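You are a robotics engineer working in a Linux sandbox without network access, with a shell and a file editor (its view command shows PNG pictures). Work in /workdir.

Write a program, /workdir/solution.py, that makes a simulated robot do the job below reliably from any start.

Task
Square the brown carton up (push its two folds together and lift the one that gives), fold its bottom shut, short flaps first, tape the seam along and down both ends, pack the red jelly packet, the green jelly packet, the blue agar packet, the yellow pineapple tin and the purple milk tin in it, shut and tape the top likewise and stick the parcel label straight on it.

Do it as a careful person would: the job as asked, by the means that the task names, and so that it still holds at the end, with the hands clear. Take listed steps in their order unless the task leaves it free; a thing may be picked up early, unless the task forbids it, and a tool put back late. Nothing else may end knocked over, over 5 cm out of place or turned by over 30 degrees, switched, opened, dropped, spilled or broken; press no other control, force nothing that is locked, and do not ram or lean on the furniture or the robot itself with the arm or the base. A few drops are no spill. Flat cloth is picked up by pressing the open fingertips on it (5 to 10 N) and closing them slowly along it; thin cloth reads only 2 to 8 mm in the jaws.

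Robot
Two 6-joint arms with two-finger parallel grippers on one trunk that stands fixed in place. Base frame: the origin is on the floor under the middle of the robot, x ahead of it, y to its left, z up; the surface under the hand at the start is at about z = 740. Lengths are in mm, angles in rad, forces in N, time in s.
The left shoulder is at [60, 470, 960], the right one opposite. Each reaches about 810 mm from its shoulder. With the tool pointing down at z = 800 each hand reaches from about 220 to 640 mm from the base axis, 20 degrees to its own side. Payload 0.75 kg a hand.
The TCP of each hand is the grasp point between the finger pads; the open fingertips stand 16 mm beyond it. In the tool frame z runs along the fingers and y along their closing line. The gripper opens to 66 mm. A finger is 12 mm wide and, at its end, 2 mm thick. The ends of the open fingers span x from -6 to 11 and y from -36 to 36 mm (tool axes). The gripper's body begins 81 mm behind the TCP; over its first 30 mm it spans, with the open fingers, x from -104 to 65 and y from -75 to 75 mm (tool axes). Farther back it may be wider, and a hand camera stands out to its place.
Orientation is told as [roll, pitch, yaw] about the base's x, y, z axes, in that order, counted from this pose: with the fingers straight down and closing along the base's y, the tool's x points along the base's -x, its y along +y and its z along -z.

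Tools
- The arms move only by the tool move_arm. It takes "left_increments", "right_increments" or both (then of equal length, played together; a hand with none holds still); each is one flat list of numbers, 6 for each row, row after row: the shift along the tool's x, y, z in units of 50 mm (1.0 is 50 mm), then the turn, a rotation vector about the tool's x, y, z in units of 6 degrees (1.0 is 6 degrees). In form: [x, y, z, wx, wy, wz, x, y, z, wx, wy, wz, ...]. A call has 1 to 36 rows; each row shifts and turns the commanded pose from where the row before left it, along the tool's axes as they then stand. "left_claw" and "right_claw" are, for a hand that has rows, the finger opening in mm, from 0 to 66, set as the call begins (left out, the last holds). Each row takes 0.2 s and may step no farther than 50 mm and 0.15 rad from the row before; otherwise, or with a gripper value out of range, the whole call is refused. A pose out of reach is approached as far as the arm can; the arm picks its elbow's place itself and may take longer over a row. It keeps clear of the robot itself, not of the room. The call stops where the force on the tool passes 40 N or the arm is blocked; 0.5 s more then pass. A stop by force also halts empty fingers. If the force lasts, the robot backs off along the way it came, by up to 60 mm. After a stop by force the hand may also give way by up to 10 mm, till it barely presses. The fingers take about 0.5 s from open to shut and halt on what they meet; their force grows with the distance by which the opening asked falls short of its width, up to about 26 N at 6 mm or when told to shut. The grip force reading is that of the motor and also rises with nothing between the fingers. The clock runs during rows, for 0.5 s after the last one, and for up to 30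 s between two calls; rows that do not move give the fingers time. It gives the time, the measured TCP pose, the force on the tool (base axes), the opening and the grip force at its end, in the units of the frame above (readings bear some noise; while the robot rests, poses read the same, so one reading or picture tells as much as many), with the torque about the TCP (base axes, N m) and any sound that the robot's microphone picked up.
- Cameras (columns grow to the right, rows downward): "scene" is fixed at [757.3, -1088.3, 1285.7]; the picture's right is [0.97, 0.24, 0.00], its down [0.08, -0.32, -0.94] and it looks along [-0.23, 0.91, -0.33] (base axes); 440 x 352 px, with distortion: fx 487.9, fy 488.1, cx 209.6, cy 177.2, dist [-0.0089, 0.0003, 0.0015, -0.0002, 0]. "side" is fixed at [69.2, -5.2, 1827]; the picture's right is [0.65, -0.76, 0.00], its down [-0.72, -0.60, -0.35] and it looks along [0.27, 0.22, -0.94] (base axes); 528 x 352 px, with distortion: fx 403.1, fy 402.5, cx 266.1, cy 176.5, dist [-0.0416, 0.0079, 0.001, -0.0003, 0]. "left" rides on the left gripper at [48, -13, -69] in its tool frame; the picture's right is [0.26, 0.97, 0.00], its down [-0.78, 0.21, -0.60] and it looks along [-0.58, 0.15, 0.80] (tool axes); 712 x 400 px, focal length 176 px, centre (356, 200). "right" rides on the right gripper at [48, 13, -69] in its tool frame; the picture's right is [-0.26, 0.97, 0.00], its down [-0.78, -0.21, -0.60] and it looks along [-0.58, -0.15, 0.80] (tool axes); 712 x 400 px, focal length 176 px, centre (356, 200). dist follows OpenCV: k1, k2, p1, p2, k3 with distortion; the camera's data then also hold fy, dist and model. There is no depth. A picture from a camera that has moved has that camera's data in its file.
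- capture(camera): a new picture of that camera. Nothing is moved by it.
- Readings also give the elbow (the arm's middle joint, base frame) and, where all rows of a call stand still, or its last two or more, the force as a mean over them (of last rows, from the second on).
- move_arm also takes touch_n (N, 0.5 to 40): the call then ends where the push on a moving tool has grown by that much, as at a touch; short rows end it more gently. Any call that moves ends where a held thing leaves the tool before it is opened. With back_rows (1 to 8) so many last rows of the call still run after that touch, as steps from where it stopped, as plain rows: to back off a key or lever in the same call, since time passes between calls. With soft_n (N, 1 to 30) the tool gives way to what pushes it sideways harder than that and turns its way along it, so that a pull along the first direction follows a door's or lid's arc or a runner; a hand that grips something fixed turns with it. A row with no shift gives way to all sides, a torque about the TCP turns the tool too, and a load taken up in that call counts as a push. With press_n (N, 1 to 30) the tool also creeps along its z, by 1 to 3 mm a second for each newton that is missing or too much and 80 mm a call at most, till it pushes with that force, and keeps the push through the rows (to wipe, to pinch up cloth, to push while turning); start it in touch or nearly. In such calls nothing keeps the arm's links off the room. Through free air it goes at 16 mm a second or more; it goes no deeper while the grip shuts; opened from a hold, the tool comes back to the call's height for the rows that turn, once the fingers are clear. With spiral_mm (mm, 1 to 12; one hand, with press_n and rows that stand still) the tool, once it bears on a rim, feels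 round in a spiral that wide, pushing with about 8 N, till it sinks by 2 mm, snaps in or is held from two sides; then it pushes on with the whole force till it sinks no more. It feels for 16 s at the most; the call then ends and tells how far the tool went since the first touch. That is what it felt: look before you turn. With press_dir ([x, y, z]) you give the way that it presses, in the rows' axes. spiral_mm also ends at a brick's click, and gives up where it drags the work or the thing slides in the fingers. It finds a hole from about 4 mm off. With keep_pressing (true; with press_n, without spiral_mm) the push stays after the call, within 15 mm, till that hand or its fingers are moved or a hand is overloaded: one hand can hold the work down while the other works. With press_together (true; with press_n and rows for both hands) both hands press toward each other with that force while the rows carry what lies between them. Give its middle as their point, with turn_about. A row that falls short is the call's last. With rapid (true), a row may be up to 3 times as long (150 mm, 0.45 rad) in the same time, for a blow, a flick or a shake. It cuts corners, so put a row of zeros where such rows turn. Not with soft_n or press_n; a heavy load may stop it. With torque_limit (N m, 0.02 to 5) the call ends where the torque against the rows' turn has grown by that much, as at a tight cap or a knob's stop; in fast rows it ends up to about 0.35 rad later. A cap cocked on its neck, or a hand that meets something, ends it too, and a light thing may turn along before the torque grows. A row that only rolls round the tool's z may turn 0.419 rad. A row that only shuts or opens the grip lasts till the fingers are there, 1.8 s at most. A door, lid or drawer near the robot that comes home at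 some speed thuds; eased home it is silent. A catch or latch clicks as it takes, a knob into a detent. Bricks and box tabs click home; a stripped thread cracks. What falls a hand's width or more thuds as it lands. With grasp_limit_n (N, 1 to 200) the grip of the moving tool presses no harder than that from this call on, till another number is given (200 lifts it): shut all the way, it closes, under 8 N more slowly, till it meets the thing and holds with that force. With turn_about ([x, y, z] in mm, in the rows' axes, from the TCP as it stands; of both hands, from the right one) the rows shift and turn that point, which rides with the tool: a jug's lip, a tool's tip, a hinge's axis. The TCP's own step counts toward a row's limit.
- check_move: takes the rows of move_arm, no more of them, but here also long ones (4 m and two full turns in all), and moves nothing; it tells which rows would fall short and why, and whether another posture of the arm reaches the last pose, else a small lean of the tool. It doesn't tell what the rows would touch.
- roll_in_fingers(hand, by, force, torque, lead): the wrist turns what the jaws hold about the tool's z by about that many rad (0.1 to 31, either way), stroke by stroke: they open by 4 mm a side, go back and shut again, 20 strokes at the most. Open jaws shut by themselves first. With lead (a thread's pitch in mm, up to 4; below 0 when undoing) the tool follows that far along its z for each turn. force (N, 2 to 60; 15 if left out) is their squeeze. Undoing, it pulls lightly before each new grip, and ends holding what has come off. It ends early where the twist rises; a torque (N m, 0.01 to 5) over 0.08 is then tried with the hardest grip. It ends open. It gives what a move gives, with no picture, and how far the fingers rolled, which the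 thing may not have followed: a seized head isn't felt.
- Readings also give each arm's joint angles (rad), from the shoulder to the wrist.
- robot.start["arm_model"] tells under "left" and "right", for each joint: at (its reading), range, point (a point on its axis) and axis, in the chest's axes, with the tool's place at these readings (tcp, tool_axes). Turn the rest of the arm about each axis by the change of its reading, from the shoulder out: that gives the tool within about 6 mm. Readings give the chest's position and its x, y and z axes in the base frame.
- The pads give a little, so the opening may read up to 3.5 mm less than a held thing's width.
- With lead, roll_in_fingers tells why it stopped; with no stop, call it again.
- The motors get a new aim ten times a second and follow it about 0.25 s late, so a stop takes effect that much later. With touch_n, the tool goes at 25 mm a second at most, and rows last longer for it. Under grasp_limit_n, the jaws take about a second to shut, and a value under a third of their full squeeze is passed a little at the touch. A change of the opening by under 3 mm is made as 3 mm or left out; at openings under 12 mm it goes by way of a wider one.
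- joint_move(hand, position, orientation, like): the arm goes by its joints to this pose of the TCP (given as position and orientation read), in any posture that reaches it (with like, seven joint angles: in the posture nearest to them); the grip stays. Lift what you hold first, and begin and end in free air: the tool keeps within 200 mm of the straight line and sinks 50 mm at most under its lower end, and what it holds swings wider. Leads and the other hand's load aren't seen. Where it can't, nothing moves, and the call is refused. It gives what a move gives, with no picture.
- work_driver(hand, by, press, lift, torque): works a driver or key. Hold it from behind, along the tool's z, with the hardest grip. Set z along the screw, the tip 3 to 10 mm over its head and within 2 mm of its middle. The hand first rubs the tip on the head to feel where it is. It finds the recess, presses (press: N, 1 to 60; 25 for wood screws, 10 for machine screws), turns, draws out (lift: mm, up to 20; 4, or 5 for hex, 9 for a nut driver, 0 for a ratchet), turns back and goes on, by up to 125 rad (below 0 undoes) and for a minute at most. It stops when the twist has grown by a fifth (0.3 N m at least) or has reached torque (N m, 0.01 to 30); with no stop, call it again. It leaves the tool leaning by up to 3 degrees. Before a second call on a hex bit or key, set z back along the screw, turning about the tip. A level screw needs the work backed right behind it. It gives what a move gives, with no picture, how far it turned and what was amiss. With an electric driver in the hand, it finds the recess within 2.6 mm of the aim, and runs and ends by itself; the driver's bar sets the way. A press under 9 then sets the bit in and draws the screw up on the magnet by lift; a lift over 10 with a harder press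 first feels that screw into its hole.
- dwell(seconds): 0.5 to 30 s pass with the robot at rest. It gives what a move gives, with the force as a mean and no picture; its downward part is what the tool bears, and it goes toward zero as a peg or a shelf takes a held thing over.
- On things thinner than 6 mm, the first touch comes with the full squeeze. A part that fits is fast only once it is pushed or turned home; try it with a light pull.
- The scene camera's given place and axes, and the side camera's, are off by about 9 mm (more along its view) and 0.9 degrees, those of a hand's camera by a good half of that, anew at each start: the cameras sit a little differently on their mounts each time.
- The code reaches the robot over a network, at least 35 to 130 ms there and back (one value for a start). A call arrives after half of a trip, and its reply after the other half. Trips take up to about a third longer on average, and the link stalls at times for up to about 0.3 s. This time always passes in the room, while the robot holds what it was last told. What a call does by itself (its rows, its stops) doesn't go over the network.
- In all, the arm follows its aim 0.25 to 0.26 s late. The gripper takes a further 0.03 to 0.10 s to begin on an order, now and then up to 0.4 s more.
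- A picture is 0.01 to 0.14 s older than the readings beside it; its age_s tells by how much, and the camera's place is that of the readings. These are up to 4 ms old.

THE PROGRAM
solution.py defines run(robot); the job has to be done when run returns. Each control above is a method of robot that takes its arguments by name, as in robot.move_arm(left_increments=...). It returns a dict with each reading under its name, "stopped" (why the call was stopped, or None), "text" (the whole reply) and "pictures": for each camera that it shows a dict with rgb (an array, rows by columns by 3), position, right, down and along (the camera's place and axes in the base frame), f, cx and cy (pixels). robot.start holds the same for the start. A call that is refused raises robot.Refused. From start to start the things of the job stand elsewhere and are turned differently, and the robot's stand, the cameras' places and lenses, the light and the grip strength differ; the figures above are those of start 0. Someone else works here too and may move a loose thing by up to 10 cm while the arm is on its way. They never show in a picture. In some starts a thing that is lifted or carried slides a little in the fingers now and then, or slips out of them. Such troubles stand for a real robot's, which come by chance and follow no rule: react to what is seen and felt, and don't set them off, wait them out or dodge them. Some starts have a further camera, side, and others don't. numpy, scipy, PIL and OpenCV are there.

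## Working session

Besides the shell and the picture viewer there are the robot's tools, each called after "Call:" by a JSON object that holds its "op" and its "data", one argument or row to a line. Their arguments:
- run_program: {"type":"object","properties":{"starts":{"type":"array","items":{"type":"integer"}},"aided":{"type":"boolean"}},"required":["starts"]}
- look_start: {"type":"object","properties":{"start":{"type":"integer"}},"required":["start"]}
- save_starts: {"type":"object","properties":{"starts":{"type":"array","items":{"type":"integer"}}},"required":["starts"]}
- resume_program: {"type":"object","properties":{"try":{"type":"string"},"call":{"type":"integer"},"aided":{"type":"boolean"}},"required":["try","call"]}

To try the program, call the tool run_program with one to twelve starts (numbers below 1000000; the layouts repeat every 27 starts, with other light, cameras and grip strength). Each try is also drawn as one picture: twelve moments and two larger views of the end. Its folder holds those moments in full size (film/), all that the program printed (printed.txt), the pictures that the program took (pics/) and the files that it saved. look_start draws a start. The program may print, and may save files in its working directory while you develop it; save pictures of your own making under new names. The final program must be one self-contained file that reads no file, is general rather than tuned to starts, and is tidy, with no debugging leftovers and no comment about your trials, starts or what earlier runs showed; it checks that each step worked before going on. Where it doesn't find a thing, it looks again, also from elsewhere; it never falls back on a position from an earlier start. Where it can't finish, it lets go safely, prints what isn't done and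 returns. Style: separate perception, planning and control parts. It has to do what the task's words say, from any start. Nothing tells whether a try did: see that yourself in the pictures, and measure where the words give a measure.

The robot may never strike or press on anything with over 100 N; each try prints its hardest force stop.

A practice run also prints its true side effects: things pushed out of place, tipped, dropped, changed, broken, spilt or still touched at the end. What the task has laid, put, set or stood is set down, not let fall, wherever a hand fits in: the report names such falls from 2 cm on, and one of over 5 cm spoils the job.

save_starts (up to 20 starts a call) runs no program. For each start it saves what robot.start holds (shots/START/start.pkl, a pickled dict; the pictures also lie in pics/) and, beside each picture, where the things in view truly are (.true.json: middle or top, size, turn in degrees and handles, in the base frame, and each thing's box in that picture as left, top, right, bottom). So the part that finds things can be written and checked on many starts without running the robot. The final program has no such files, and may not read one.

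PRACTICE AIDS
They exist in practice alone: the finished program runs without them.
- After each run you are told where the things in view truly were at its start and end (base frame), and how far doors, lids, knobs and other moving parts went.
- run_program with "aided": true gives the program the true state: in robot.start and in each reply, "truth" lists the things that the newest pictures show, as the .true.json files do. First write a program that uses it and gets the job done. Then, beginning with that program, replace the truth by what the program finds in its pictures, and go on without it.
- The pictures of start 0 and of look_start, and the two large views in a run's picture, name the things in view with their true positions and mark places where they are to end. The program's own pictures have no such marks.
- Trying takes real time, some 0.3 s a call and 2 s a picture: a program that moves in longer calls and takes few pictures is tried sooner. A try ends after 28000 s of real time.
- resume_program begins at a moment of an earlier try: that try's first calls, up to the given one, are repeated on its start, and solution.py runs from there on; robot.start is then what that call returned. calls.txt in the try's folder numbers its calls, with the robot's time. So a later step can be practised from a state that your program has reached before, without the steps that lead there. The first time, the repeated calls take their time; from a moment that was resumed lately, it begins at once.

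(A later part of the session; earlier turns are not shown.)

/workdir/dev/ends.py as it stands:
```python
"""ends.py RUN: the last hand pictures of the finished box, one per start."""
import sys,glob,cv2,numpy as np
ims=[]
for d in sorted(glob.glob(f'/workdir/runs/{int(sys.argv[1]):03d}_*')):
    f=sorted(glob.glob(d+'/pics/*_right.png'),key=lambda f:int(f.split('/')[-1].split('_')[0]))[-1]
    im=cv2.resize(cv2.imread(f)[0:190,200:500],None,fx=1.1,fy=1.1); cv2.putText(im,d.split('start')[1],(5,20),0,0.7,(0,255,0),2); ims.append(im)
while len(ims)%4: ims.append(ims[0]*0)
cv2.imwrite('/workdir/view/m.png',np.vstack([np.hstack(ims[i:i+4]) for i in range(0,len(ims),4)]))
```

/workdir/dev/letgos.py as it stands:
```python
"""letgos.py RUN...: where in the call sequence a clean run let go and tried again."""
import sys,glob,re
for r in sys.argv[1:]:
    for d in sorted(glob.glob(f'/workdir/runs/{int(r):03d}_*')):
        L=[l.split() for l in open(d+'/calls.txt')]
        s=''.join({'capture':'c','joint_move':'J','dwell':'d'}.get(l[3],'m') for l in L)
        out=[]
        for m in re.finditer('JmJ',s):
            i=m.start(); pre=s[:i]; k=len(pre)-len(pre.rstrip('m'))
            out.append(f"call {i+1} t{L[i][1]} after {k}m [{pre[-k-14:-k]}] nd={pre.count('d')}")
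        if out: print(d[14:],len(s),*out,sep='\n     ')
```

Call:
{"op": "run_program", "data": {
  "starts": [1109,1110,1111,1112,1113,1114,1115,1116,1117,1118,1119,1120]
}}

```text
start 1109: the program ran to its end; ended at 919 s after 366 calls; force stops 0; side effects: none; picture: runs/198_start1109/film.png
truly, at the start (base frame, mm): brown carton middle [465.0, 117.0, 742.0], turned -72.0 degrees; red jelly packet middle [325.0, 335.0, 755.0], turned -70.0 degrees; brown carton inside top [427.0, 105.0, 818.0], turned -72.0 degrees; green jelly packet middle [404.0, 353.0, 755.0], turned -93.0 degrees; blue agar packet middle [434.0, 491.0, 752.0], turned -98.0 degrees; yellow pineapple tin middle [319.0, 475.0, 758.0], turned -102.0 degrees; purple milk tin middle [363.0, -342.0, 757.0], turned -66.0 degrees; parcel label middle [514.0, 409.0, 815.0], turned -91.0 degrees; brown carton back bottom flap middle [431.0, -52.0, 751.0], turned to 0.0 degrees (shut 90.0, open 0.0); brown carton front bottom flap middle [385.0, 91.0, 742.0], turned to 0.0 degrees (shut 90.0, open 0.0); brown carton left bottom flap middle [380.0, 121.0, 748.0], turned to 0.0 degrees (shut 90.0, open 0.0); brown carton right bottom flap middle [443.0, -79.0, 744.0], turned to -0.0 degrees (shut 90.0, open 0.0); brown carton back wall middle [510.0, -26.0, 751.0], turned to 178.0 degrees (shut 90.0, open 0.0); brown carton left wall middle [456.0, 145.0, 748.0], turned to 2.0 degrees (shut 90.0, open 0.0); label feeder middle [540.0, 409.0, 777.0], turned -91.0 degrees; red tape gun middle [460.0, -215.0, 769.0], turned 10.0 degrees
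truly, at the end (base frame, mm): red jelly packet middle [460.0, -19.0, 762.0], turned -53.0 degrees; brown carton inside top [394.0, 8.0, 748.0], turned -52.0 degrees; green jelly packet middle [402.0, -65.0, 762.0], turned 129.0 degrees; blue agar packet middle [333.0, 34.0, 759.0], turned -54.0 degrees; yellow pineapple tin middle [387.0, 84.0, 765.0], turned -82.0 degrees; purple milk tin middle [407.0, 23.0, 760.0], turned -59.0 degrees; parcel label middle [374.0, -12.0, 835.0], turned -142.0 degrees; label feeder middle [540.0, 409.0, 777.0], turned -91.0 degrees; red tape gun middle [445.0, -218.0, 769.0], turned 10.0 degrees; brown carton left top flap middle [355.0, 60.0, 829.0], turned to 90.0 degrees (shut 90.0, open 0.0); brown carton right top flap middle [437.0, -50.0, 829.0], turned to 90.0 degrees (shut 90.0, open 0.0); brown carton left wall middle [330.0, 90.0, 787.0], turned to 87.4 degrees (shut 90.0, open 0.0); brown carton right wall middle [461.0, -79.0, 787.0], turned to 87.4 degrees (shut 90.0, open 0.0); brown carton front top flap middle [424.0, 31.0, 833.0], turned to 90.3 degrees (shut 90.0, open 0.0); brown carton back top flap middle [367.0, -21.0, 833.0], turned to 90.3 degrees (shut 90.0, open 0.0); brown carton back wall middle [337.0, -44.0, 787.0], turned to 92.6 degrees (shut 90.0, open 0.0)
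truly, parts that move: brown carton back bottom flap turns from 90 (shut) to 0 (open) degrees: 0 at the start, 0 to 90.6 on the way, 90 at the end; brown carton front bottom flap turns from 90 (shut) to 0 (open) degrees: 0 at the start, 0 to 90.5 on the way, 90 at the end; brown carton left bottom flap turns from 90 (shut) to 0 (open) degrees: 0 at the start, -1.5 to 172 on the way, 89.7 at the end; brown carton right bottom flap turns from 90 (shut) to 0 (open) degrees: -0 at the start, -1.4 to 172 on the way, 89.7 at the end; brown carton back wall turns from 90 (shut) to 0 (open) degrees: 178 at the start, 45 to 178 on the way, 92.6 at the end; brown carton left wall turns from 90 (shut) to 0 (open) degrees: 2 at the start, 2 to 135 on the way, 87.4 at the end; brown carton left top flap turns from 90 (shut) to 0 (open) degrees: 0 at the start, -73.5 to 115.2 on the way, 90 at the end; brown carton front top flap turns from 90 (shut) to 0 (open) degrees: 0 at the start, -74.5 to 90.5 on the way, 90.3 at the end
The box is packed, taped and labelled.

start 1110: the program ran to its end; ended at 898 s after 368 calls; force stops 0; side effects: none; picture: runs/198_start1110/film.png
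truly, at the start (base frame, mm): brown carton middle [478.0, 160.0, 742.0], turned -92.0 degrees; red jelly packet middle [360.0, 412.0, 755.0], turned -109.0 degrees; brown carton inside top [438.0, 161.0, 818.0], turned -92.0 degrees; green jelly packet middle [450.0, 412.0, 755.0], turned -94.0 degrees; blue agar packet middle [479.0, 533.0, 752.0], turned -90.0 degrees; yellow pineapple tin middle [376.0, 522.0, 758.0], turned -59.0 degrees; purple milk tin middle [443.0, -298.0, 757.0], turned -117.0 degrees; parcel label middle [641.0, 482.0, 815.0], turned -107.0 degrees; brown carton back bottom flap middle [388.0, 14.0, 751.0], turned to 0.0 degrees (shut 90.0, open 0.0); brown carton right bottom flap middle [391.0, -17.0, 744.0], turned to -0.0 degrees (shut 90.0, open 0.0); brown carton back wall middle [472.0, 10.0, 751.0], turned to 178.0 degrees (shut 90.0, open 0.0); brown carton front bottom flap middle [394.0, 163.0, 742.0], turned to 0.0 degrees (shut 90.0, open 0.0); brown carton left bottom flap middle [399.0, 193.0, 748.0], turned to 0.0 degrees (shut 90.0, open 0.0); brown carton left wall middle [479.0, 190.0, 748.0], turned to 2.0 degrees (shut 90.0, open 0.0); brown carton back top flap middle [555.0, 6.0, 751.0], turned to 0.0 degrees (shut 90.0, open 0.0); red tape gun middle [510.0, -165.0, 769.0], turned 10.0 degrees
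truly, at the end (base frame, mm): brown carton middle [447.0, 66.0, 787.0], turned -50.0 degrees; red jelly packet middle [461.0, -8.0, 762.0], turned -49.0 degrees; brown carton inside top [388.0, 17.0, 748.0], turned -50.0 degrees; green jelly packet middle [403.0, -57.0, 762.0], turned -51.0 degrees; blue agar packet middle [327.0, 41.0, 759.0], turned -50.0 degrees; yellow pineapple tin middle [374.0, 89.0, 765.0], turned -29.0 degrees; purple milk tin middle [400.0, 32.0, 760.0], turned -144.0 degrees; parcel label middle [368.0, -5.0, 835.0], turned -140.0 degrees; red tape gun middle [491.0, -184.0, 769.0], turned 10.0 degrees; brown carton left top flap middle [348.0, 68.0, 829.0], turned to 90.0 degrees (shut 90.0, open 0.0); label feeder middle [666.0, 474.0, 777.0], turned -107.0 degrees; brown carton left wall middle [322.0, 96.0, 787.0], turned to 87.4 degrees (shut 90.0, open 0.0); brown carton front top flap middle [418.0, 41.0, 833.0], turned to 90.3 degrees (shut 90.0, open 0.0); brown carton right top flap middle [433.0, -40.0, 829.0], turned to 90.0 degrees (shut 90.0, open 0.0); brown carton right wall middle [459.0, -68.0, 787.0], turned to 87.4 degrees (shut 90.0, open 0.0); brown carton back top flap middle [363.0, -13.0, 833.0], turned to 90.3 degrees (shut 90.0, open 0.0)
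truly, parts that move: brown carton back bottom flap turns from 90 (shut) to 0 (open) degrees: 0 at the start, 0 to 90.5 on the way, 90 at the end; brown carton right bottom flap turns from 90 (shut) to 0 (open) degrees: -0 at the start, -1.1 to 172 on the way, 89.7 at the end; brown carton back wall turns from 90 (shut) to 0 (open) degrees: 178 at the start, 45 to 178 on the way, 92.6 at the end; brown carton front bottom flap turns from 90 (shut) to 0 (open) degrees: 0 at the start, 0 to 90.5 on the way, 90.1 at the end; brown carton left bottom flap turns from 90 (shut) to 0 (open) degrees: 0 at the start, -1.6 to 172 on the way, 89.7 at the end; brown carton left wall turns from 90 (shut) to 0 (open) degrees: 2 at the start, 2 to 135 on the way, 87.4 at the end; brown carton back top flap turns from 90 (shut) to 0 (open) degrees: 0 at the start, -79.9 to 90.3 on the way, 90.3 at the end; brown carton left top flap turns from 90 (shut) to 0 (open) degrees: 0 at the start, -73.7 to 114 on the way, 90 at the end
The box is packed, taped and labelled.

start 1111: the program ran to its end; ended at 930 s after 390 calls; force stops 0; side effects: none; picture: runs/198_start1111/film.png
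truly, at the start (base frame, mm): brown carton middle [482.0, -19.0, 742.0], turned -80.0 degrees; red jelly packet middle [306.0, 181.0, 755.0], turned -79.0 degrees; brown carton inside top [443.0, -26.0, 818.0], turned -80.0 degrees; green jelly packet middle [397.0, 225.0, 755.0], turned -103.0 degrees; blue agar packet middle [428.0, 332.0, 752.0], turned -68.0 degrees; yellow pineapple tin middle [312.0, 337.0, 758.0], turned -91.0 degrees; purple milk tin middle [370.0, -501.0, 757.0], turned -76.0 degrees; parcel label middle [577.0, 294.0, 815.0], turned -110.0 degrees; brown carton left bottom flap middle [398.0, -3.0, 748.0], turned to 0.0 degrees (shut 90.0, open 0.0); brown carton front bottom flap middle [399.0, -33.0, 742.0], turned to 0.0 degrees (shut 90.0, open 0.0); brown carton back bottom flap middle [424.0, -181.0, 751.0], turned to 0.0 degrees (shut 90.0, open 0.0); brown carton left wall middle [477.0, 11.0, 748.0], turned to 2.0 degrees (shut 90.0, open 0.0); brown carton right bottom flap middle [433.0, -210.0, 744.0], turned to -0.0 degrees (shut 90.0, open 0.0); brown carton back wall middle [507.0, -167.0, 751.0], turned to 178.0 degrees (shut 90.0, open 0.0); brown carton left top flap middle [556.0, 24.0, 748.0], turned to 0.0 degrees (shut 90.0, open 0.0); brown carton front top flap middle [564.0, -5.0, 742.0], turned to 0.0 degrees (shut 90.0, open 0.0)
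truly, at the end (base frame, mm): brown carton middle [454.0, 80.0, 787.0], turned -50.0 degrees; red jelly packet middle [461.0, 6.0, 762.0], turned -48.0 degrees; brown carton inside top [395.0, 30.0, 748.0], turned -50.0 degrees; green jelly packet middle [407.0, -47.0, 762.0], turned -54.0 degrees; blue agar packet middle [332.0, 59.0, 759.0], turned -49.0 degrees; yellow pineapple tin middle [384.0, 106.0, 765.0], turned -67.0 degrees; purple milk tin middle [406.0, 45.0, 760.0], turned -86.0 degrees; parcel label middle [374.0, 10.0, 835.0], turned -140.0 degrees; red tape gun middle [443.0, -366.0, 769.0], turned 10.0 degrees; label feeder middle [602.0, 286.0, 777.0], turned -110.0 degrees; brown carton left top flap middle [354.0, 81.0, 829.0], turned to 90.0 degrees (shut 90.0, open 0.0); brown carton left wall middle [328.0, 109.0, 787.0], turned to 87.4 degrees (shut 90.0, open 0.0); brown carton front top flap middle [424.0, 55.0, 833.0], turned to 90.3 degrees (shut 90.0, open 0.0); brown carton right top flap middle [440.0, -26.0, 829.0], turned to 90.0 degrees (shut 90.0, open 0.0); brown carton right wall middle [466.0, -54.0, 787.0], turned to 87.4 degrees (shut 90.0, open 0.0); brown carton left bottom flap middle [354.0, 81.0, 745.0], turned to 89.7 degrees (shut 90.0, open 0.0)
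truly, parts that move: brown carton left bottom flap turns from 90 (shut) to 0 (open) degrees: 0 at the start, -0.6 to 172 on the way, 89.7 at the end; brown carton front bottom flap turns from 90 (shut) to 0 (open) degrees: 0 at the start, 0 to 90.5 on the way, 90.1 at the end; brown carton back bottom flap turns from 90 (shut) to 0 (open) degrees: 0 at the start, 0 to 90.6 on the way, 90 at the end; brown carton left wall turns from 90 (shut) to 0 (open) degrees: 2 at the start, 2 to 135 on the way, 87.4 at the end; brown carton right bottom flap turns from 90 (shut) to 0 (open) degrees: -0 at the start, -1.1 to 172 on the way, 89.7 at the end; brown carton back wall turns from 90 (shut) to 0 (open) degrees: 178 at the start, 45 to 178 on the way, 92.6 at the end; brown carton left top flap turns from 90 (shut) to 0 (open) degrees: 0 at the start, -76.1 to 113.4 on the way, 90 at the end; brown carton front top flap turns from 90 (shut) to 0 (open) degrees: 0 at the start, -73 to 90.5 on the way, 90.3 at the end
The box is packed, taped and labelled.

start 1112: the program ran to its end; ended at 940 s after 391 calls; force stops 0; side effects: none; picture: runs/198_start1112/film.png
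truly, at the start (base frame, mm): brown carton middle [486.0, 2.0, 742.0], turned -91.0 degrees; red jelly packet middle [342.0, 278.0, 755.0], turned -88.0 degrees; brown carton inside top [447.0, 3.0, 818.0], turned -91.0 degrees; green jelly packet middle [411.0, 265.0, 755.0], turned -89.0 degrees; blue agar packet middle [434.0, 377.0, 752.0], turned -83.0 degrees; yellow pineapple tin middle [330.0, 401.0, 758.0], turned -116.0 degrees; purple milk tin middle [350.0, -435.0, 757.0], turned -80.0 degrees; parcel label middle [560.0, 298.0, 815.0], turned -104.0 degrees; brown carton back bottom flap middle [400.0, -147.0, 751.0], turned to 0.0 degrees (shut 90.0, open 0.0); brown carton right bottom flap middle [404.0, -177.0, 744.0], turned to -0.0 degrees (shut 90.0, open 0.0); brown carton front bottom flap middle [402.0, 3.0, 742.0], turned to 0.0 degrees (shut 90.0, open 0.0); brown carton left bottom flap middle [407.0, 33.0, 748.0], turned to 0.0 degrees (shut 90.0, open 0.0); brown carton back wall middle [484.0, -148.0, 751.0], turned to 178.0 degrees (shut 90.0, open 0.0); brown carton right wall middle [483.0, -178.0, 744.0], turned to 2.0 degrees (shut 90.0, open 0.0); brown carton left wall middle [487.0, 32.0, 748.0], turned to 2.0 degrees (shut 90.0, open 0.0); label feeder middle [585.0, 292.0, 777.0], turned -104.0 degrees
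truly, at the end (base frame, mm): brown carton middle [462.0, 77.0, 787.0], turned -50.0 degrees; red jelly packet middle [471.0, 3.0, 762.0], turned -53.0 degrees; brown carton inside top [403.0, 28.0, 748.0], turned -50.0 degrees; green jelly packet middle [414.0, -45.0, 762.0], turned -52.0 degrees; blue agar packet middle [341.0, 57.0, 759.0], turned -51.0 degrees; yellow pineapple tin middle [393.0, 102.0, 765.0], turned -86.0 degrees; purple milk tin middle [415.0, 44.0, 760.0], turned -90.0 degrees; parcel label middle [385.0, 9.0, 835.0], turned -141.0 degrees; red tape gun middle [455.0, -328.0, 769.0], turned 1.0 degrees; label feeder middle [585.0, 292.0, 777.0], turned -104.0 degrees; brown carton left top flap middle [363.0, 80.0, 829.0], turned to 90.0 degrees (shut 90.0, open 0.0); brown carton left wall middle [337.0, 108.0, 787.0], turned to 87.4 degrees (shut 90.0, open 0.0); brown carton front top flap middle [433.0, 53.0, 833.0], turned to 90.3 degrees (shut 90.0, open 0.0); brown carton right top flap middle [448.0, -28.0, 829.0], turned to 90.0 degrees (shut 90.0, open 0.0); brown carton right wall middle [473.0, -57.0, 787.0], turned to 87.4 degrees (shut 90.0, open 0.0); brown carton back top flap middle [378.0, -1.0, 833.0], turned to 90.3 degrees (shut 90.0, open 0.0)
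truly, parts that move: brown carton back bottom flap turns from 90 (shut) to 0 (open) degrees: 0 at the start, 0 to 90.6 on the way, 90 at the end; brown carton right bottom flap turns from 90 (shut) to 0 (open) degrees: -0 at the start, -2.4 to 172 on the way, 89.7 at the end; brown carton front bottom flap turns from 90 (shut) to 0 (open) degrees: 0 at the start, 0 to 90.6 on the way, 90.1 at the end; brown carton left bottom flap turns from 90 (shut) to 0 (open) degrees: 0 at the start, -1.8 to 172 on the way, 89.7 at the end; brown carton back wall turns from 90 (shut) to 0 (open) degrees: 178 at the start, 45 to 178 on the way, 92.6 at the end; brown carton right wall turns from 90 (shut) to 0 (open) degrees: 2 at the start, 2 to 135 on the way, 87.4 at the end; brown carton left wall turns from 90 (shut) to 0 (open) degrees: 2 at the start, 2 to 135 on the way, 87.4 at the end; brown carton back top flap turns from 90 (shut) to 0 (open) degrees: 0 at the start, -80.2 to 90.3 on the way, 90.3 at the end
The box is packed, taped and labelled.

start 1113: the program ran to its end; ended at 889 s after 360 calls; force stops 0; side effects: none; picture: runs/198_start1113/film.png
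truly, at the start (base frame, mm): brown carton middle [436.0, 23.0, 742.0], turned -77.0 degrees; red jelly packet middle [348.0, 277.0, 755.0], turned -92.0 degrees; brown carton inside top [397.0, 14.0, 818.0], turned -77.0 degrees; green jelly packet middle [415.0, 260.0, 755.0], turned -90.0 degrees; blue agar packet middle [434.0, 402.0, 752.0], turned -75.0 degrees; yellow pineapple tin middle [314.0, 392.0, 758.0], turned -85.0 degrees; purple milk tin middle [379.0, -428.0, 757.0], turned -95.0 degrees; parcel label middle [555.0, 304.0, 815.0], turned -66.0 degrees; brown carton front bottom flap middle [354.0, 4.0, 742.0], turned to 0.0 degrees (shut 90.0, open 0.0); brown carton left bottom flap middle [351.0, 34.0, 748.0], turned to 0.0 degrees (shut 90.0, open 0.0); brown carton back bottom flap middle [387.0, -142.0, 751.0], turned to 0.0 degrees (shut 90.0, open 0.0); brown carton left wall middle [429.0, 52.0, 748.0], turned to 2.0 degrees (shut 90.0, open 0.0); brown carton back wall middle [469.0, -124.0, 751.0], turned to 178.0 degrees (shut 90.0, open 0.0); brown carton right bottom flap middle [398.0, -171.0, 744.0], turned to -0.0 degrees (shut 90.0, open 0.0); brown carton left top flap middle [507.0, 70.0, 748.0], turned to 0.0 degrees (shut 90.0, open 0.0); brown carton front top flap middle [518.0, 41.0, 742.0], turned to 0.0 degrees (shut 90.0, open 0.0)
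truly, at the end (base frame, mm): brown carton middle [453.0, 68.0, 787.0], turned -52.0 degrees; red jelly packet middle [458.0, -7.0, 762.0], turned -49.0 degrees; brown carton inside top [392.0, 20.0, 748.0], turned -52.0 degrees; green jelly packet middle [402.0, -54.0, 762.0], turned -54.0 degrees; yellow pineapple tin middle [382.0, 95.0, 765.0], turned -60.0 degrees; purple milk tin middle [404.0, 34.0, 760.0], turned -92.0 degrees; parcel label middle [373.0, -1.0, 836.0], turned -142.0 degrees; red tape gun middle [461.0, -313.0, 769.0], turned 10.0 degrees; label feeder middle [579.0, 314.0, 777.0], turned -66.0 degrees; brown carton left top flap middle [353.0, 73.0, 829.0], turned to 90.0 degrees (shut 90.0, open 0.0); brown carton left wall middle [328.0, 102.0, 787.0], turned to 87.4 degrees (shut 90.0, open 0.0); brown carton front top flap middle [423.0, 44.0, 833.0], turned to 90.3 degrees (shut 90.0, open 0.0); brown carton right top flap middle [436.0, -37.0, 829.0], turned to 90.0 degrees (shut 90.0, open 0.0); brown carton right wall middle [460.0, -66.0, 787.0], turned to 87.4 degrees (shut 90.0, open 0.0); brown carton back top flap middle [366.0, -9.0, 833.0], turned to 90.3 degrees (shut 90.0, open 0.0); brown carton left bottom flap middle [353.0, 73.0, 745.0], turned to 89.7 degrees (shut 90.0, open 0.0)
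truly, parts that move: brown carton front bottom flap turns from 90 (shut) to 0 (open) degrees: 0 at the start, -1.4 to 90.6 on the way, 90 at the end; brown carton left bottom flap turns from 90 (shut) to 0 (open) degrees: 0 at the start, -1.2 to 172 on the way, 89.7 at the end; brown carton back bottom flap turns from 90 (shut) to 0 (open) degrees: 0 at the start, -1.5 to 90.6 on the way, 90 at the end; brown carton left wall turns from 90 (shut) to 0 (open) degrees: 2 at the start, 2 to 135 on the way, 87.4 at the end; brown carton back wall turns from 90 (shut) to 0 (open) degrees: 178 at the start, 45 to 178 on the way, 92.6 at the end; brown carton right bottom flap turns from 90 (shut) to 0 (open) degrees: -0 at the start, -1.7 to 172 on the way, 89.7 at the end; brown carton left top flap turns from 90 (shut) to 0 (open) degrees: 0 at the start, -70.8 to 112.5 on the way, 90 at the end; brown carton front top flap turns from 90 (shut) to 0 (open) degrees: 0 at the start, -72.1 to 90.5 on the way, 90.3 at the end
The box is packed, taped and labelled.

start 1114: the program ran to its end; ended at 883 s after 360 calls; force stops 0; side effects: none; picture: runs/198_start1114/film.png
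truly, at the start (base frame, mm): red jelly packet middle [299.0, 198.0, 755.0], turned -99.0 degrees; brown carton inside top [401.0, -9.0, 818.0], turned -96.0 degrees; green jelly packet middle [414.0, 221.0, 755.0], turned -92.0 degrees; blue agar packet middle [407.0, 323.0, 752.0], turned -88.0 degrees; yellow pineapple tin middle [320.0, 332.0, 758.0], turned -97.0 degrees; purple milk tin middle [369.0, -496.0, 757.0], turned -90.0 degrees; parcel label middle [583.0, 287.0, 815.0], turned -105.0 degrees; brown carton front bottom flap middle [357.0, -4.0, 742.0], turned to 0.0 degrees (shut 90.0, open 0.0); brown carton left bottom flap middle [364.0, 26.0, 748.0], turned to 0.0 degrees (shut 90.0, open 0.0); brown carton back bottom flap middle [341.0, -153.0, 751.0], turned to 0.0 degrees (shut 90.0, open 0.0); brown carton left wall middle [444.0, 17.0, 748.0], turned to 2.0 degrees (shut 90.0, open 0.0); brown carton right bottom flap middle [342.0, -183.0, 744.0], turned to -0.0 degrees (shut 90.0, open 0.0); brown carton back wall middle [425.0, -162.0, 751.0], turned to 178.0 degrees (shut 90.0, open 0.0); label feeder middle [608.0, 280.0, 777.0], turned -105.0 degrees; brown carton right wall middle [421.0, -192.0, 744.0], turned to 2.0 degrees (shut 90.0, open 0.0); brown carton left top flap middle [523.0, 9.0, 748.0], turned to 0.0 degrees (shut 90.0, open 0.0)
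truly, at the end (base frame, mm): red jelly packet middle [460.0, -1.0, 762.0], turned -49.0 degrees; brown carton inside top [392.0, 23.0, 748.0], turned -51.0 degrees; green jelly packet middle [403.0, -51.0, 762.0], turned -53.0 degrees; blue agar packet middle [330.0, 48.0, 759.0], turned -51.0 degrees; yellow pineapple tin middle [380.0, 95.0, 765.0], turned -72.0 degrees; purple milk tin middle [406.0, 39.0, 760.0], turned -80.0 degrees; parcel label middle [374.0, 3.0, 835.0], turned -141.0 degrees; red tape gun middle [453.0, -364.0, 769.0], turned 10.0 degrees; label feeder middle [608.0, 280.0, 777.0], turned -105.0 degrees; brown carton left top flap middle [352.0, 75.0, 829.0], turned to 90.0 degrees (shut 90.0, open 0.0); brown carton left wall middle [327.0, 103.0, 787.0], turned to 87.4 degrees (shut 90.0, open 0.0); brown carton front top flap middle [422.0, 48.0, 833.0], turned to 90.3 degrees (shut 90.0, open 0.0); brown carton right top flap middle [437.0, -33.0, 829.0], turned to 90.0 degrees (shut 90.0, open 0.0); brown carton right wall middle [462.0, -62.0, 787.0], turned to 87.4 degrees (shut 90.0, open 0.0); brown carton back top flap middle [367.0, -6.0, 833.0], turned to 90.3 degrees (shut 90.0, open 0.0); brown carton left bottom flap middle [352.0, 75.0, 745.0], turned to 89.7 degrees (shut 90.0, open 0.0)
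truly, parts that move: brown carton front bottom flap turns from 90 (shut) to 0 (open) degrees: 0 at the start, 0 to 90.5 on the way, 90 at the end; brown carton left bottom flap turns from 90 (shut) to 0 (open) degrees: 0 at the start, -0.4 to 172 on the way, 89.7 at the end; brown carton back bottom flap turns from 90 (shut) to 0 (open) degrees: 0 at the start, 0 to 90.6 on the way, 90 at the end; brown carton left wall turns from 90 (shut) to 0 (open) degrees: 2 at the start, 2 to 135 on the way, 87.4 at the end; brown carton right bottom flap turns from 90 (shut) to 0 (open) degrees: -0 at the start, -0.6 to 172 on the way, 89.7 at the end; brown carton back wall turns from 90 (shut) to 0 (open) degrees: 178 at the start, 45 to 178 on the way, 92.6 at the end; brown carton right wall turns from 90 (shut) to 0 (open) degrees: 2 at the start, 2 to 135 on the way, 87.4 at the end; brown carton left top flap turns from 90 (shut) to 0 (open) degrees: 0 at the start, -68.6 to 113.8 on the way, 90 at the end
The box is packed, taped and labelled.

start 1115: the program ran to its end; ended at 873 s after 361 calls; force stops 0; side effects: none; picture: runs/198_start1115/film.png
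truly, at the start (base frame, mm): brown carton middle [447.0, 39.0, 742.0], turned -85.0 degrees; red jelly packet middle [330.0, 239.0, 755.0], turned -96.0 degrees; brown carton inside top [408.0, 35.0, 818.0], turned -85.0 degrees; green jelly packet middle [412.0, 267.0, 755.0], turned -89.0 degrees; blue agar packet middle [386.0, 404.0, 752.0], turned -104.0 degrees; yellow pineapple tin middle [304.0, 352.0, 758.0], turned -98.0 degrees; purple milk tin middle [383.0, -430.0, 757.0], turned -99.0 degrees; parcel label middle [529.0, 260.0, 815.0], turned -71.0 degrees; label feeder middle [554.0, 268.0, 777.0], turned -71.0 degrees; brown carton back bottom flap middle [377.0, -118.0, 751.0], turned to 0.0 degrees (shut 90.0, open 0.0); brown carton front bottom flap middle [364.0, 31.0, 742.0], turned to 0.0 degrees (shut 90.0, open 0.0); brown carton left bottom flap middle [365.0, 62.0, 748.0], turned to 0.0 degrees (shut 90.0, open 0.0); brown carton back wall middle [460.0, -111.0, 751.0], turned to 178.0 degrees (shut 90.0, open 0.0); brown carton left wall middle [444.0, 69.0, 748.0], turned to 2.0 degrees (shut 90.0, open 0.0); brown carton left top flap middle [524.0, 76.0, 748.0], turned to 0.0 degrees (shut 90.0, open 0.0); brown carton back top flap middle [544.0, -103.0, 751.0], turned to 0.0 degrees (shut 90.0, open 0.0)
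truly, at the end (base frame, mm): brown carton middle [461.0, 71.0, 787.0], turned -50.0 degrees; red jelly packet middle [470.0, -1.0, 762.0], turned -53.0 degrees; brown carton inside top [403.0, 22.0, 748.0], turned -50.0 degrees; green jelly packet middle [413.0, -54.0, 762.0], turned -56.0 degrees; blue agar packet middle [339.0, 48.0, 759.0], turned -51.0 degrees; yellow pineapple tin middle [390.0, 94.0, 765.0], turned -71.0 degrees; purple milk tin middle [416.0, 37.0, 760.0], turned -92.0 degrees; parcel label middle [382.0, 2.0, 835.0], turned -140.0 degrees; red tape gun middle [445.0, -318.0, 769.0], turned 9.0 degrees; label feeder middle [554.0, 268.0, 777.0], turned -71.0 degrees; brown carton left top flap middle [362.0, 73.0, 829.0], turned to 90.0 degrees (shut 90.0, open 0.0); brown carton left wall middle [336.0, 101.0, 787.0], turned to 87.4 degrees (shut 90.0, open 0.0); brown carton front top flap middle [432.0, 46.0, 833.0], turned to 90.3 degrees (shut 90.0, open 0.0); brown carton right top flap middle [448.0, -35.0, 829.0], turned to 90.0 degrees (shut 90.0, open 0.0); brown carton right wall middle [473.0, -63.0, 787.0], turned to 87.4 degrees (shut 90.0, open 0.0); brown carton back top flap middle [377.0, -8.0, 833.0], turned to 90.3 degrees (shut 90.0, open 0.0)
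truly, parts that move: brown carton back bottom flap turns from 90 (shut) to 0 (open) degrees: 0 at the start, -0.6 to 90.6 on the way, 90 at the end; brown carton front bottom flap turns from 90 (shut) to 0 (open) degrees: 0 at the start, -0.4 to 90.5 on the way, 90.1 at the end; brown carton left bottom flap turns from 90 (shut) to 0 (open) degrees: 0 at the start, -2.3 to 172 on the way, 89.7 at the end; brown carton back wall turns from 90 (shut) to 0 (open) degrees: 178 at the start, 45 to 178 on the way, 92.6 at the end; brown carton left wall turns from 90 (shut) to 0 (open) degrees: 2 at the start, 2 to 135 on the way, 87.4 at the end; brown carton left top flap turns from 90 (shut) to 0 (open) degrees: 0 at the start, -75 to 116.1 on the way, 90 at the end; brown carton back top flap turns from 90 (shut) to 0 (open) degrees: 0 at the start, -76.9 to 90.3 on the way, 90.3 at the end; brown carton front top flap turns from 90 (shut) to 0 (open) degrees: 0 at the start, -73.8 to 90.3 on the way, 90.3 at the end
The box is packed, taped and labelled.

start 1116: the program ran to its end; ended at 1023 s after 447 calls; force stops 0; side effects: none; picture: runs/198_start1116/film.png
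truly, at the start (base frame, mm): brown carton middle [444.0, 38.0, 742.0], turned -95.0 degrees; red jelly packet middle [331.0, 286.0, 755.0], turned -94.0 degrees; brown carton inside top [404.0, 41.0, 818.0], turned -95.0 degrees; green jelly packet middle [411.0, 271.0, 755.0], turned -94.0 degrees; blue agar packet middle [436.0, 370.0, 752.0], turned -93.0 degrees; yellow pineapple tin middle [321.0, 373.0, 758.0], turned -80.0 degrees; purple milk tin middle [376.0, -450.0, 757.0], turned -90.0 degrees; parcel label middle [526.0, 297.0, 815.0], turned -101.0 degrees; label feeder middle [552.0, 292.0, 777.0], turned -101.0 degrees; brown carton back bottom flap middle [348.0, -105.0, 751.0], turned to 0.0 degrees (shut 90.0, open 0.0); brown carton front bottom flap middle [360.0, 44.0, 742.0], turned to 0.0 degrees (shut 90.0, open 0.0); brown carton left bottom flap middle [367.0, 74.0, 748.0], turned to 0.0 degrees (shut 90.0, open 0.0); brown carton right bottom flap middle [350.0, -135.0, 744.0], turned to -0.0 degrees (shut 90.0, open 0.0); brown carton back wall middle [432.0, -112.0, 751.0], turned to 178.0 degrees (shut 90.0, open 0.0); brown carton left wall middle [446.0, 68.0, 748.0], turned to 2.0 degrees (shut 90.0, open 0.0); brown carton right wall middle [430.0, -142.0, 744.0], turned to 2.0 degrees (shut 90.0, open 0.0)
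truly, at the end (base frame, mm): brown carton middle [445.0, 79.0, 787.0], turned -49.0 degrees; red jelly packet middle [462.0, 10.0, 772.0], turned -52.0 degrees; brown carton inside top [387.0, 29.0, 748.0], turned -49.0 degrees; green jelly packet middle [401.0, -47.0, 762.0], turned -56.0 degrees; blue agar packet middle [327.0, 52.0, 759.0], turned -51.0 degrees; yellow pineapple tin middle [373.0, 104.0, 765.0], turned -52.0 degrees; purple milk tin middle [401.0, 46.0, 760.0], turned -78.0 degrees; parcel label middle [369.0, 8.0, 835.0], turned -139.0 degrees; red tape gun middle [444.0, -317.0, 769.0], turned 10.0 degrees; label feeder middle [552.0, 292.0, 777.0], turned -101.0 degrees; brown carton left top flap middle [345.0, 79.0, 829.0], turned to 90.0 degrees (shut 90.0, open 0.0); brown carton left wall middle [319.0, 107.0, 787.0], turned to 87.5 degrees (shut 90.0, open 0.0); brown carton front top flap middle [416.0, 54.0, 833.0], turned to 90.3 degrees (shut 90.0, open 0.0); brown carton right top flap middle [433.0, -27.0, 829.0], turned to 90.0 degrees (shut 90.0, open 0.0); brown carton right wall middle [459.0, -54.0, 787.0], turned to 87.5 degrees (shut 90.0, open 0.0); brown carton back top flap middle [362.0, -1.0, 833.0], turned to 90.3 degrees (shut 90.0, open 0.0)
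truly, parts that move: brown carton back bottom flap turns from 90 (shut) to 0 (open) degrees: 0 at the start, -0.2 to 90.6 on the way, 90 at the end; brown carton front bottom flap turns from 90 (shut) to 0 (open) degrees: 0 at the start, 0 to 90.5 on the way, 90.1 at the end; brown carton left bottom flap turns from 90 (shut) to 0 (open) degrees: 0 at the start, -1.1 to 172 on the way, 89.7 at the end; brown carton right bottom flap turns from 90 (shut) to 0 (open) degrees: -0 at the start, -1.4 to 172 on the way, 89.7 at the end; brown carton back wall turns from 90 (shut) to 0 (open) degrees: 178 at the start, 45 to 178 on the way, 92.5 at the end; brown carton left wall turns from 90 (shut) to 0 (open) degrees: 2 at the start, 2 to 135 on the way, 87.5 at the end; brown carton right wall turns from 90 (shut) to 0 (open) degrees: 2 at the start, 2 to 135 on the way, 87.5 at the end; brown carton back top flap turns from 90 (shut) to 0 (open) degrees: 0 at the start, -79.2 to 90.3 on the way, 90.3 at the end
The box is packed, taped and labelled.

start 1117: the program ran to its end; ended at 946 s after 395 calls; force stops 0; side effects: none; picture: runs/198_start1117/film.png
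truly, at the start (base frame, mm): red jelly packet middle [349.0, 211.0, 755.0], turned -87.0 degrees; brown carton inside top [479.0, -31.0, 818.0], turned -87.0 degrees; green jelly packet middle [462.0, 190.0, 755.0], turned -93.0 degrees; blue agar packet middle [470.0, 316.0, 752.0], turned -99.0 degrees; yellow pineapple tin middle [366.0, 337.0, 758.0], turned -106.0 degrees; purple milk tin middle [429.0, -482.0, 757.0], turned -90.0 degrees; parcel label middle [574.0, 285.0, 815.0], turned -112.0 degrees; brown carton back bottom flap middle [442.0, -183.0, 751.0], turned to 0.0 degrees (shut 90.0, open 0.0); brown carton front bottom flap middle [435.0, -33.0, 742.0], turned to 0.0 degrees (shut 90.0, open 0.0); brown carton left bottom flap middle [437.0, -3.0, 748.0], turned to 0.0 degrees (shut 90.0, open 0.0); brown carton right bottom flap middle [448.0, -213.0, 744.0], turned to -0.0 degrees (shut 90.0, open 0.0); brown carton back wall middle [526.0, -179.0, 751.0], turned to 178.0 degrees (shut 90.0, open 0.0); brown carton left wall middle [517.0, 1.0, 748.0], turned to 2.0 degrees (shut 90.0, open 0.0); brown carton right wall middle [528.0, -209.0, 744.0], turned to 2.0 degrees (shut 90.0, open 0.0); brown carton back top flap middle [610.0, -175.0, 751.0], turned to 0.0 degrees (shut 90.0, open 0.0); brown carton left top flap middle [597.0, 5.0, 748.0], turned to 0.0 degrees (shut 90.0, open 0.0)
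truly, at the end (base frame, mm): brown carton middle [453.0, 64.0, 787.0], turned -55.0 degrees; brown carton inside top [390.0, 20.0, 748.0], turned -55.0 degrees; green jelly packet middle [397.0, -52.0, 762.0], turned -55.0 degrees; blue agar packet middle [326.0, 51.0, 759.0], turned -55.0 degrees; yellow pineapple tin middle [383.0, 93.0, 765.0], turned -80.0 degrees; purple milk tin middle [401.0, 33.0, 762.0], turned -87.0 degrees; parcel label middle [367.0, 0.0, 835.0], turned -146.0 degrees; red tape gun middle [496.0, -366.0, 769.0], turned 11.0 degrees; label feeder middle [598.0, 275.0, 777.0], turned -112.0 degrees; brown carton left top flap middle [354.0, 75.0, 829.0], turned to 90.0 degrees (shut 90.0, open 0.0); brown carton left wall middle [331.0, 105.0, 787.0], turned to 87.4 degrees (shut 90.0, open 0.0); brown carton front top flap middle [422.0, 42.0, 833.0], turned to 90.3 degrees (shut 90.0, open 0.0); brown carton right top flap middle [430.0, -40.0, 829.0], turned to 90.0 degrees (shut 90.0, open 0.0); brown carton right wall middle [453.0, -70.0, 787.0], turned to 87.4 degrees (shut 90.0, open 0.0); brown carton left bottom flap middle [354.0, 75.0, 745.0], turned to 89.7 degrees (shut 90.0, open 0.0); brown carton back top flap middle [362.0, -7.0, 833.0], turned to 90.3 degrees (shut 90.0, open 0.0)
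truly, parts that move: brown carton back bottom flap turns from 90 (shut) to 0 (open) degrees: 0 at the start, -1.4 to 90.4 on the way, 90 at the end; brown carton front bottom flap turns from 90 (shut) to 0 (open) degrees: 0 at the start, -1.4 to 90.6 on the way, 90.1 at the end; brown carton left bottom flap turns from 90 (shut) to 0 (open) degrees: 0 at the start, -2.4 to 172 on the way, 89.7 at the end; brown carton right bottom flap turns from 90 (shut) to 0 (open) degrees: -0 at the start, -4.4 to 172 on the way, 89.7 at the end; brown carton back wall turns from 90 (shut) to 0 (open) degrees: 178 at the start, 45 to 178 on the way, 92.6 at the end; brown carton left wall turns from 90 (shut) to 0 (open) degrees: 2 at the start, 2 to 135 on the way, 87.4 at the end; brown carton right wall turns from 90 (shut) to 0 (open) degrees: 2 at the start, 2 to 135 on the way, 87.4 at the end; brown carton back top flap turns from 90 (shut) to 0 (open) degrees: 0 at the start, -70.6 to 90.3 on the way, 90.3 at the end
The box is packed, taped and labelled.

start 1118: the program ran to its end; ended at 892 s after 367 calls; force stops 0; side effects: none; picture: runs/198_start1118/film.png
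truly, at the start (base frame, mm): brown carton middle [468.0, 183.0, 742.0], turned -89.0 degrees; red jelly packet middle [332.0, 435.0, 755.0], turned -93.0 degrees; brown carton inside top [428.0, 182.0, 818.0], turned -89.0 degrees; green jelly packet middle [410.0, 397.0, 755.0], turned -83.0 degrees; blue agar packet middle [423.0, 553.0, 752.0], turned -107.0 degrees; yellow pineapple tin middle [318.0, 554.0, 758.0], turned -92.0 degrees; purple milk tin middle [383.0, -297.0, 757.0], turned -110.0 degrees; parcel label middle [529.0, 473.0, 815.0], turned -103.0 degrees; brown carton back bottom flap middle [386.0, 32.0, 751.0], turned to 0.0 degrees (shut 90.0, open 0.0); brown carton back wall middle [470.0, 33.0, 751.0], turned to 178.0 degrees (shut 90.0, open 0.0); brown carton front bottom flap middle [384.0, 181.0, 742.0], turned to 0.0 degrees (shut 90.0, open 0.0); brown carton left bottom flap middle [387.0, 212.0, 748.0], turned to 0.0 degrees (shut 90.0, open 0.0); red tape gun middle [460.0, -165.0, 769.0], turned 10.0 degrees; brown carton back top flap middle [554.0, 34.0, 751.0], turned to 0.0 degrees (shut 90.0, open 0.0); brown carton left wall middle [467.0, 213.0, 748.0], turned to 2.0 degrees (shut 90.0, open 0.0); label feeder middle [554.0, 467.0, 777.0], turned -103.0 degrees
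truly, at the end (base frame, mm): brown carton middle [456.0, 53.0, 787.0], turned -52.0 degrees; red jelly packet middle [467.0, -17.0, 762.0], turned -53.0 degrees; green jelly packet middle [407.0, -67.0, 762.0], turned -55.0 degrees; blue agar packet middle [336.0, 30.0, 759.0], turned -52.0 degrees; yellow pineapple tin middle [384.0, 80.0, 765.0], turned -64.0 degrees; purple milk tin middle [414.0, 25.0, 760.0], turned -85.0 degrees; parcel label middle [377.0, -16.0, 835.0], turned -141.0 degrees; label feeder middle [554.0, 467.0, 777.0], turned -103.0 degrees; red tape gun middle [441.0, -184.0, 769.0], turned 9.0 degrees; brown carton right top flap middle [440.0, -52.0, 829.0], turned to 90.0 degrees (shut 90.0, open 0.0); brown carton left top flap middle [357.0, 58.0, 829.0], turned to 90.0 degrees (shut 90.0, open 0.0); brown carton right wall middle [465.0, -81.0, 787.0], turned to 87.4 degrees (shut 90.0, open 0.0); brown carton left wall middle [332.0, 86.0, 787.0], turned to 87.4 degrees (shut 90.0, open 0.0); brown carton front top flap middle [426.0, 29.0, 833.0], turned to 90.3 degrees (shut 90.0, open 0.0); brown carton back top flap middle [370.0, -24.0, 833.0], turned to 90.3 degrees (shut 90.0, open 0.0); brown carton back wall middle [340.0, -48.0, 787.0], turned to 92.6 degrees (shut 90.0, open 0.0)
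truly, parts that move: brown carton back bottom flap turns from 90 (shut) to 0 (open) degrees: 0 at the start, 0 to 90.6 on the way, 90 at the end; brown carton back wall turns from 90 (shut) to 0 (open) degrees: 178 at the start, 45 to 178 on the way, 92.6 at the end; brown carton front bottom flap turns from 90 (shut) to 0 (open) degrees: 0 at the start, 0 to 90.6 on the way, 90.1 at the end; brown carton left bottom flap turns from 90 (shut) to 0 (open) degrees: 0 at the start, -1.2 to 172 on the way, 89.7 at the end; brown carton back top flap turns from 90 (shut) to 0 (open) degrees: 0 at the start, -78.9 to 90.3 on the way, 90.3 at the end; brown carton left wall turns from 90 (shut) to 0 (open) degrees: 2 at the start, 2 to 135 on the way, 87.4 at the end; brown carton left top flap turns from 90 (shut) to 0 (open) degrees: 0 at the start, -75.5 to 117.8 on the way, 90 at the end; brown carton front top flap turns from 90 (shut) to 0 (open) degrees: 0 at the start, -73.1 to 90.5 on the way, 90.3 at the end
The box is packed, taped and labelled.

start 1119: the program ran to its end; ended at 886 s after 363 calls; force stops 0; side effects: none; picture: runs/198_start1119/film.png
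truly, at the start (base frame, mm): brown carton middle [483.0, 33.0, 742.0], turned -91.0 degrees; red jelly packet middle [393.0, 280.0, 755.0], turned -98.0 degrees; brown carton inside top [443.0, 34.0, 818.0], turned -91.0 degrees; green jelly packet middle [465.0, 260.0, 755.0], turned -90.0 degrees; blue agar packet middle [460.0, 370.0, 752.0], turned -89.0 degrees; yellow pineapple tin middle [370.0, 399.0, 758.0], turned -107.0 degrees; purple milk tin middle [435.0, -427.0, 757.0], turned -86.0 degrees; parcel label middle [596.0, 315.0, 815.0], turned -115.0 degrees; brown carton back bottom flap middle [397.0, -116.0, 751.0], turned to 0.0 degrees (shut 90.0, open 0.0); brown carton right bottom flap middle [401.0, -146.0, 744.0], turned to -0.0 degrees (shut 90.0, open 0.0); label feeder middle [620.0, 304.0, 777.0], turned -115.0 degrees; brown carton front bottom flap middle [399.0, 34.0, 742.0], turned to 0.0 degrees (shut 90.0, open 0.0); brown carton back wall middle [481.0, -117.0, 751.0], turned to 178.0 degrees (shut 90.0, open 0.0); brown carton left bottom flap middle [403.0, 64.0, 748.0], turned to 0.0 degrees (shut 90.0, open 0.0); brown carton right wall middle [481.0, -147.0, 744.0], turned to 2.0 degrees (shut 90.0, open 0.0); brown carton left wall middle [483.0, 63.0, 748.0], turned to 2.0 degrees (shut 90.0, open 0.0)
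truly, at the end (base frame, mm): brown carton middle [465.0, 63.0, 787.0], turned -52.0 degrees; red jelly packet middle [472.0, -9.0, 762.0], turned -52.0 degrees; brown carton inside top [405.0, 16.0, 748.0], turned -52.0 degrees; green jelly packet middle [414.0, -59.0, 762.0], turned -54.0 degrees; blue agar packet middle [344.0, 42.0, 759.0], turned -52.0 degrees; yellow pineapple tin middle [393.0, 90.0, 765.0], turned -82.0 degrees; purple milk tin middle [421.0, 33.0, 760.0], turned -93.0 degrees; parcel label middle [384.0, -6.0, 835.0], turned -143.0 degrees; red tape gun middle [499.0, -317.0, 769.0], turned 10.0 degrees; label feeder middle [620.0, 304.0, 777.0], turned -115.0 degrees; brown carton left top flap middle [366.0, 69.0, 829.0], turned to 90.0 degrees (shut 90.0, open 0.0); brown carton left wall middle [341.0, 98.0, 787.0], turned to 87.4 degrees (shut 90.0, open 0.0); brown carton front top flap middle [435.0, 40.0, 833.0], turned to 90.3 degrees (shut 90.0, open 0.0); brown carton right top flap middle [448.0, -42.0, 829.0], turned to 90.0 degrees (shut 90.0, open 0.0); brown carton right wall middle [472.0, -71.0, 787.0], turned to 87.4 degrees (shut 90.0, open 0.0); brown carton back top flap middle [378.0, -13.0, 833.0], turned to 90.3 degrees (shut 90.0, open 0.0)
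truly, parts that move: brown carton back bottom flap turns from 90 (shut) to 0 (open) degrees: 0 at the start, -0.5 to 90.6 on the way, 90 at the end; brown carton right bottom flap turns from 90 (shut) to 0 (open) degrees: -0 at the start, -0.4 to 172 on the way, 89.7 at the end; brown carton front bottom flap turns from 90 (shut) to 0 (open) degrees: 0 at the start, -0.4 to 90.6 on the way, 90 at the end; brown carton back wall turns from 90 (shut) to 0 (open) degrees: 178 at the start, 45 to 178 on the way, 92.6 at the end; brown carton left bottom flap turns from 90 (shut) to 0 (open) degrees: 0 at the start, 0 to 172 on the way, 89.7 at the end; brown carton right wall turns from 90 (shut) to 0 (open) degrees: 2 at the start, 2 to 135 on the way, 87.4 at the end; brown carton left wall turns from 90 (shut) to 0 (open) degrees: 2 at the start, 2 to 135 on the way, 87.4 at the end; brown carton back top flap turns from 90 (shut) to 0 (open) degrees: 0 at the start, -80.2 to 90.3 on the way, 90.3 at the end
The box is packed, taped and labelled.

start 1120: the program ran to its end; ended at 1052 s after 474 calls; force stops 0; side effects: none; picture: runs/198_start1120/film.png
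truly, at the start (base frame, mm): brown carton middle [436.0, 137.0, 742.0], turned -117.0 degrees; red jelly packet middle [330.0, 400.0, 755.0], turned -103.0 degrees; brown carton inside top [401.0, 155.0, 818.0], turned -117.0 degrees; green jelly packet middle [414.0, 395.0, 755.0], turned -94.0 degrees; blue agar packet middle [437.0, 513.0, 752.0], turned -77.0 degrees; yellow pineapple tin middle [344.0, 551.0, 758.0], turned -109.0 degrees; purple milk tin middle [359.0, -288.0, 757.0], turned -69.0 degrees; parcel label middle [538.0, 421.0, 815.0], turned -88.0 degrees; brown carton back bottom flap middle [294.0, 41.0, 751.0], turned to 0.0 degrees (shut 90.0, open 0.0); brown carton right bottom flap middle [284.0, 12.0, 744.0], turned to -0.0 degrees (shut 90.0, open 0.0); brown carton back wall middle [369.0, 3.0, 751.0], turned to 178.0 degrees (shut 90.0, open 0.0); brown carton back top flap middle [444.0, -35.0, 751.0], turned to 0.0 degrees (shut 90.0, open 0.0); brown carton front bottom flap middle [361.0, 174.0, 742.0], turned to 0.0 degrees (shut 90.0, open 0.0); brown carton left bottom flap middle [378.0, 200.0, 748.0], turned to 0.0 degrees (shut 90.0, open 0.0); brown carton left wall middle [450.0, 164.0, 748.0], turned to 2.0 degrees (shut 90.0, open 0.0); red tape gun middle [457.0, -167.0, 769.0], turned 7.0 degrees
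truly, at the end (base frame, mm): brown carton middle [457.0, 72.0, 787.0], turned -52.0 degrees; red jelly packet middle [464.0, 0.0, 762.0], turned -52.0 degrees; brown carton inside top [396.0, 24.0, 748.0], turned -52.0 degrees; green jelly packet middle [407.0, -46.0, 762.0], turned 129.0 degrees; blue agar packet middle [332.0, 55.0, 759.0], turned -53.0 degrees; yellow pineapple tin middle [390.0, 103.0, 765.0], turned -91.0 degrees; purple milk tin middle [411.0, 39.0, 760.0], turned -104.0 degrees; parcel label middle [376.0, 8.0, 835.0], turned -141.0 degrees; label feeder middle [564.0, 421.0, 777.0], turned -88.0 degrees; red tape gun middle [441.0, -183.0, 769.0], turned 7.0 degrees; brown carton left top flap middle [357.0, 77.0, 829.0], turned to 90.0 degrees (shut 90.0, open 0.0); brown carton left wall middle [332.0, 106.0, 787.0], turned to 87.4 degrees (shut 90.0, open 0.0); brown carton front top flap middle [427.0, 48.0, 833.0], turned to 90.3 degrees (shut 90.0, open 0.0); brown carton right top flap middle [439.0, -33.0, 829.0], turned to 90.0 degrees (shut 90.0, open 0.0); brown carton right wall middle [464.0, -62.0, 787.0], turned to 87.4 degrees (shut 90.0, open 0.0); brown carton left bottom flap middle [357.0, 77.0, 745.0], turned to 89.7 degrees (shut 90.0, open 0.0)
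truly, parts that move: brown carton back bottom flap turns from 90 (shut) to 0 (open) degrees: 0 at the start, 0 to 90.5 on the way, 90 at the end; brown carton right bottom flap turns from 90 (shut) to 0 (open) degrees: -0 at the start, -2.1 to 172 on the way, 89.7 at the end; brown carton back wall turns from 90 (shut) to 0 (open) degrees: 178 at the start, 45 to 178 on the way, 92.6 at the end; brown carton back top flap turns from 90 (shut) to 0 (open) degrees: 0 at the start, -79.2 to 90.3 on the way, 90.3 at the end; brown carton front bottom flap turns from 90 (shut) to 0 (open) degrees: 0 at the start, 0 to 90.4 on the way, 90.1 at the end; brown carton left bottom flap turns from 90 (shut) to 0 (open) degrees: 0 at the start, -1.8 to 172 on the way, 89.7 at the end; brown carton left wall turns from 90 (shut) to 0 (open) degrees: 2 at the start, 2 to 135 on the way, 87.4 at the end; brown carton left top flap turns from 90 (shut) to 0 (open) degrees: 0 at the start, -73.7 to 113.6 on the way, 90 at the end
The box is packed, taped and labelled.
```

```bash
cd /workdir && python3 dev/letgos.py 198 | cut -c1-120; grep -n "open(\|pickle\|truth" solution.py | cut -c1-140; python3 dev/ends.py 198
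```

```text
198_start1111
     390
     call 205 t493.6 after 5m [mmmmmcmmmmmcmc] nd=1
198_start1112
     391
     call 234 t555.5 after 5m [mmmmmcmmmmmcmc] nd=1
198_start1116
     447
     call 192 t458.4 after 5m [mccmmmmmmmccmc] nd=1
     call 235 t531.3 after 6m [mmmmmcmmmmmcmc] nd=1
     call 372 t844.0 after 23m [cmcmmmmmmmmcmc] nd=2
198_start1117
     395
     call 205 t487.3 after 5m [mmmmmcmmmmmcmc] nd=1
198_start1120
     474
     call 208 t474.1 after 6m [mmmmmcmmmmmcmc] nd=1
     call 265 t576.9 after 4m [mmmmmcmmmmmcmc] nd=1
     call 346 t741.9 after 6m [cmcmmmmdmmccmc] nd=2
1324:def pushing_open(spot, shear):
2202:    def break_open(self, poke):
2230:                self.break_open(POKES[number % len(POKES)])
2233:            arms.move(pushing_open(self.carton, self.shear), step=7)
```

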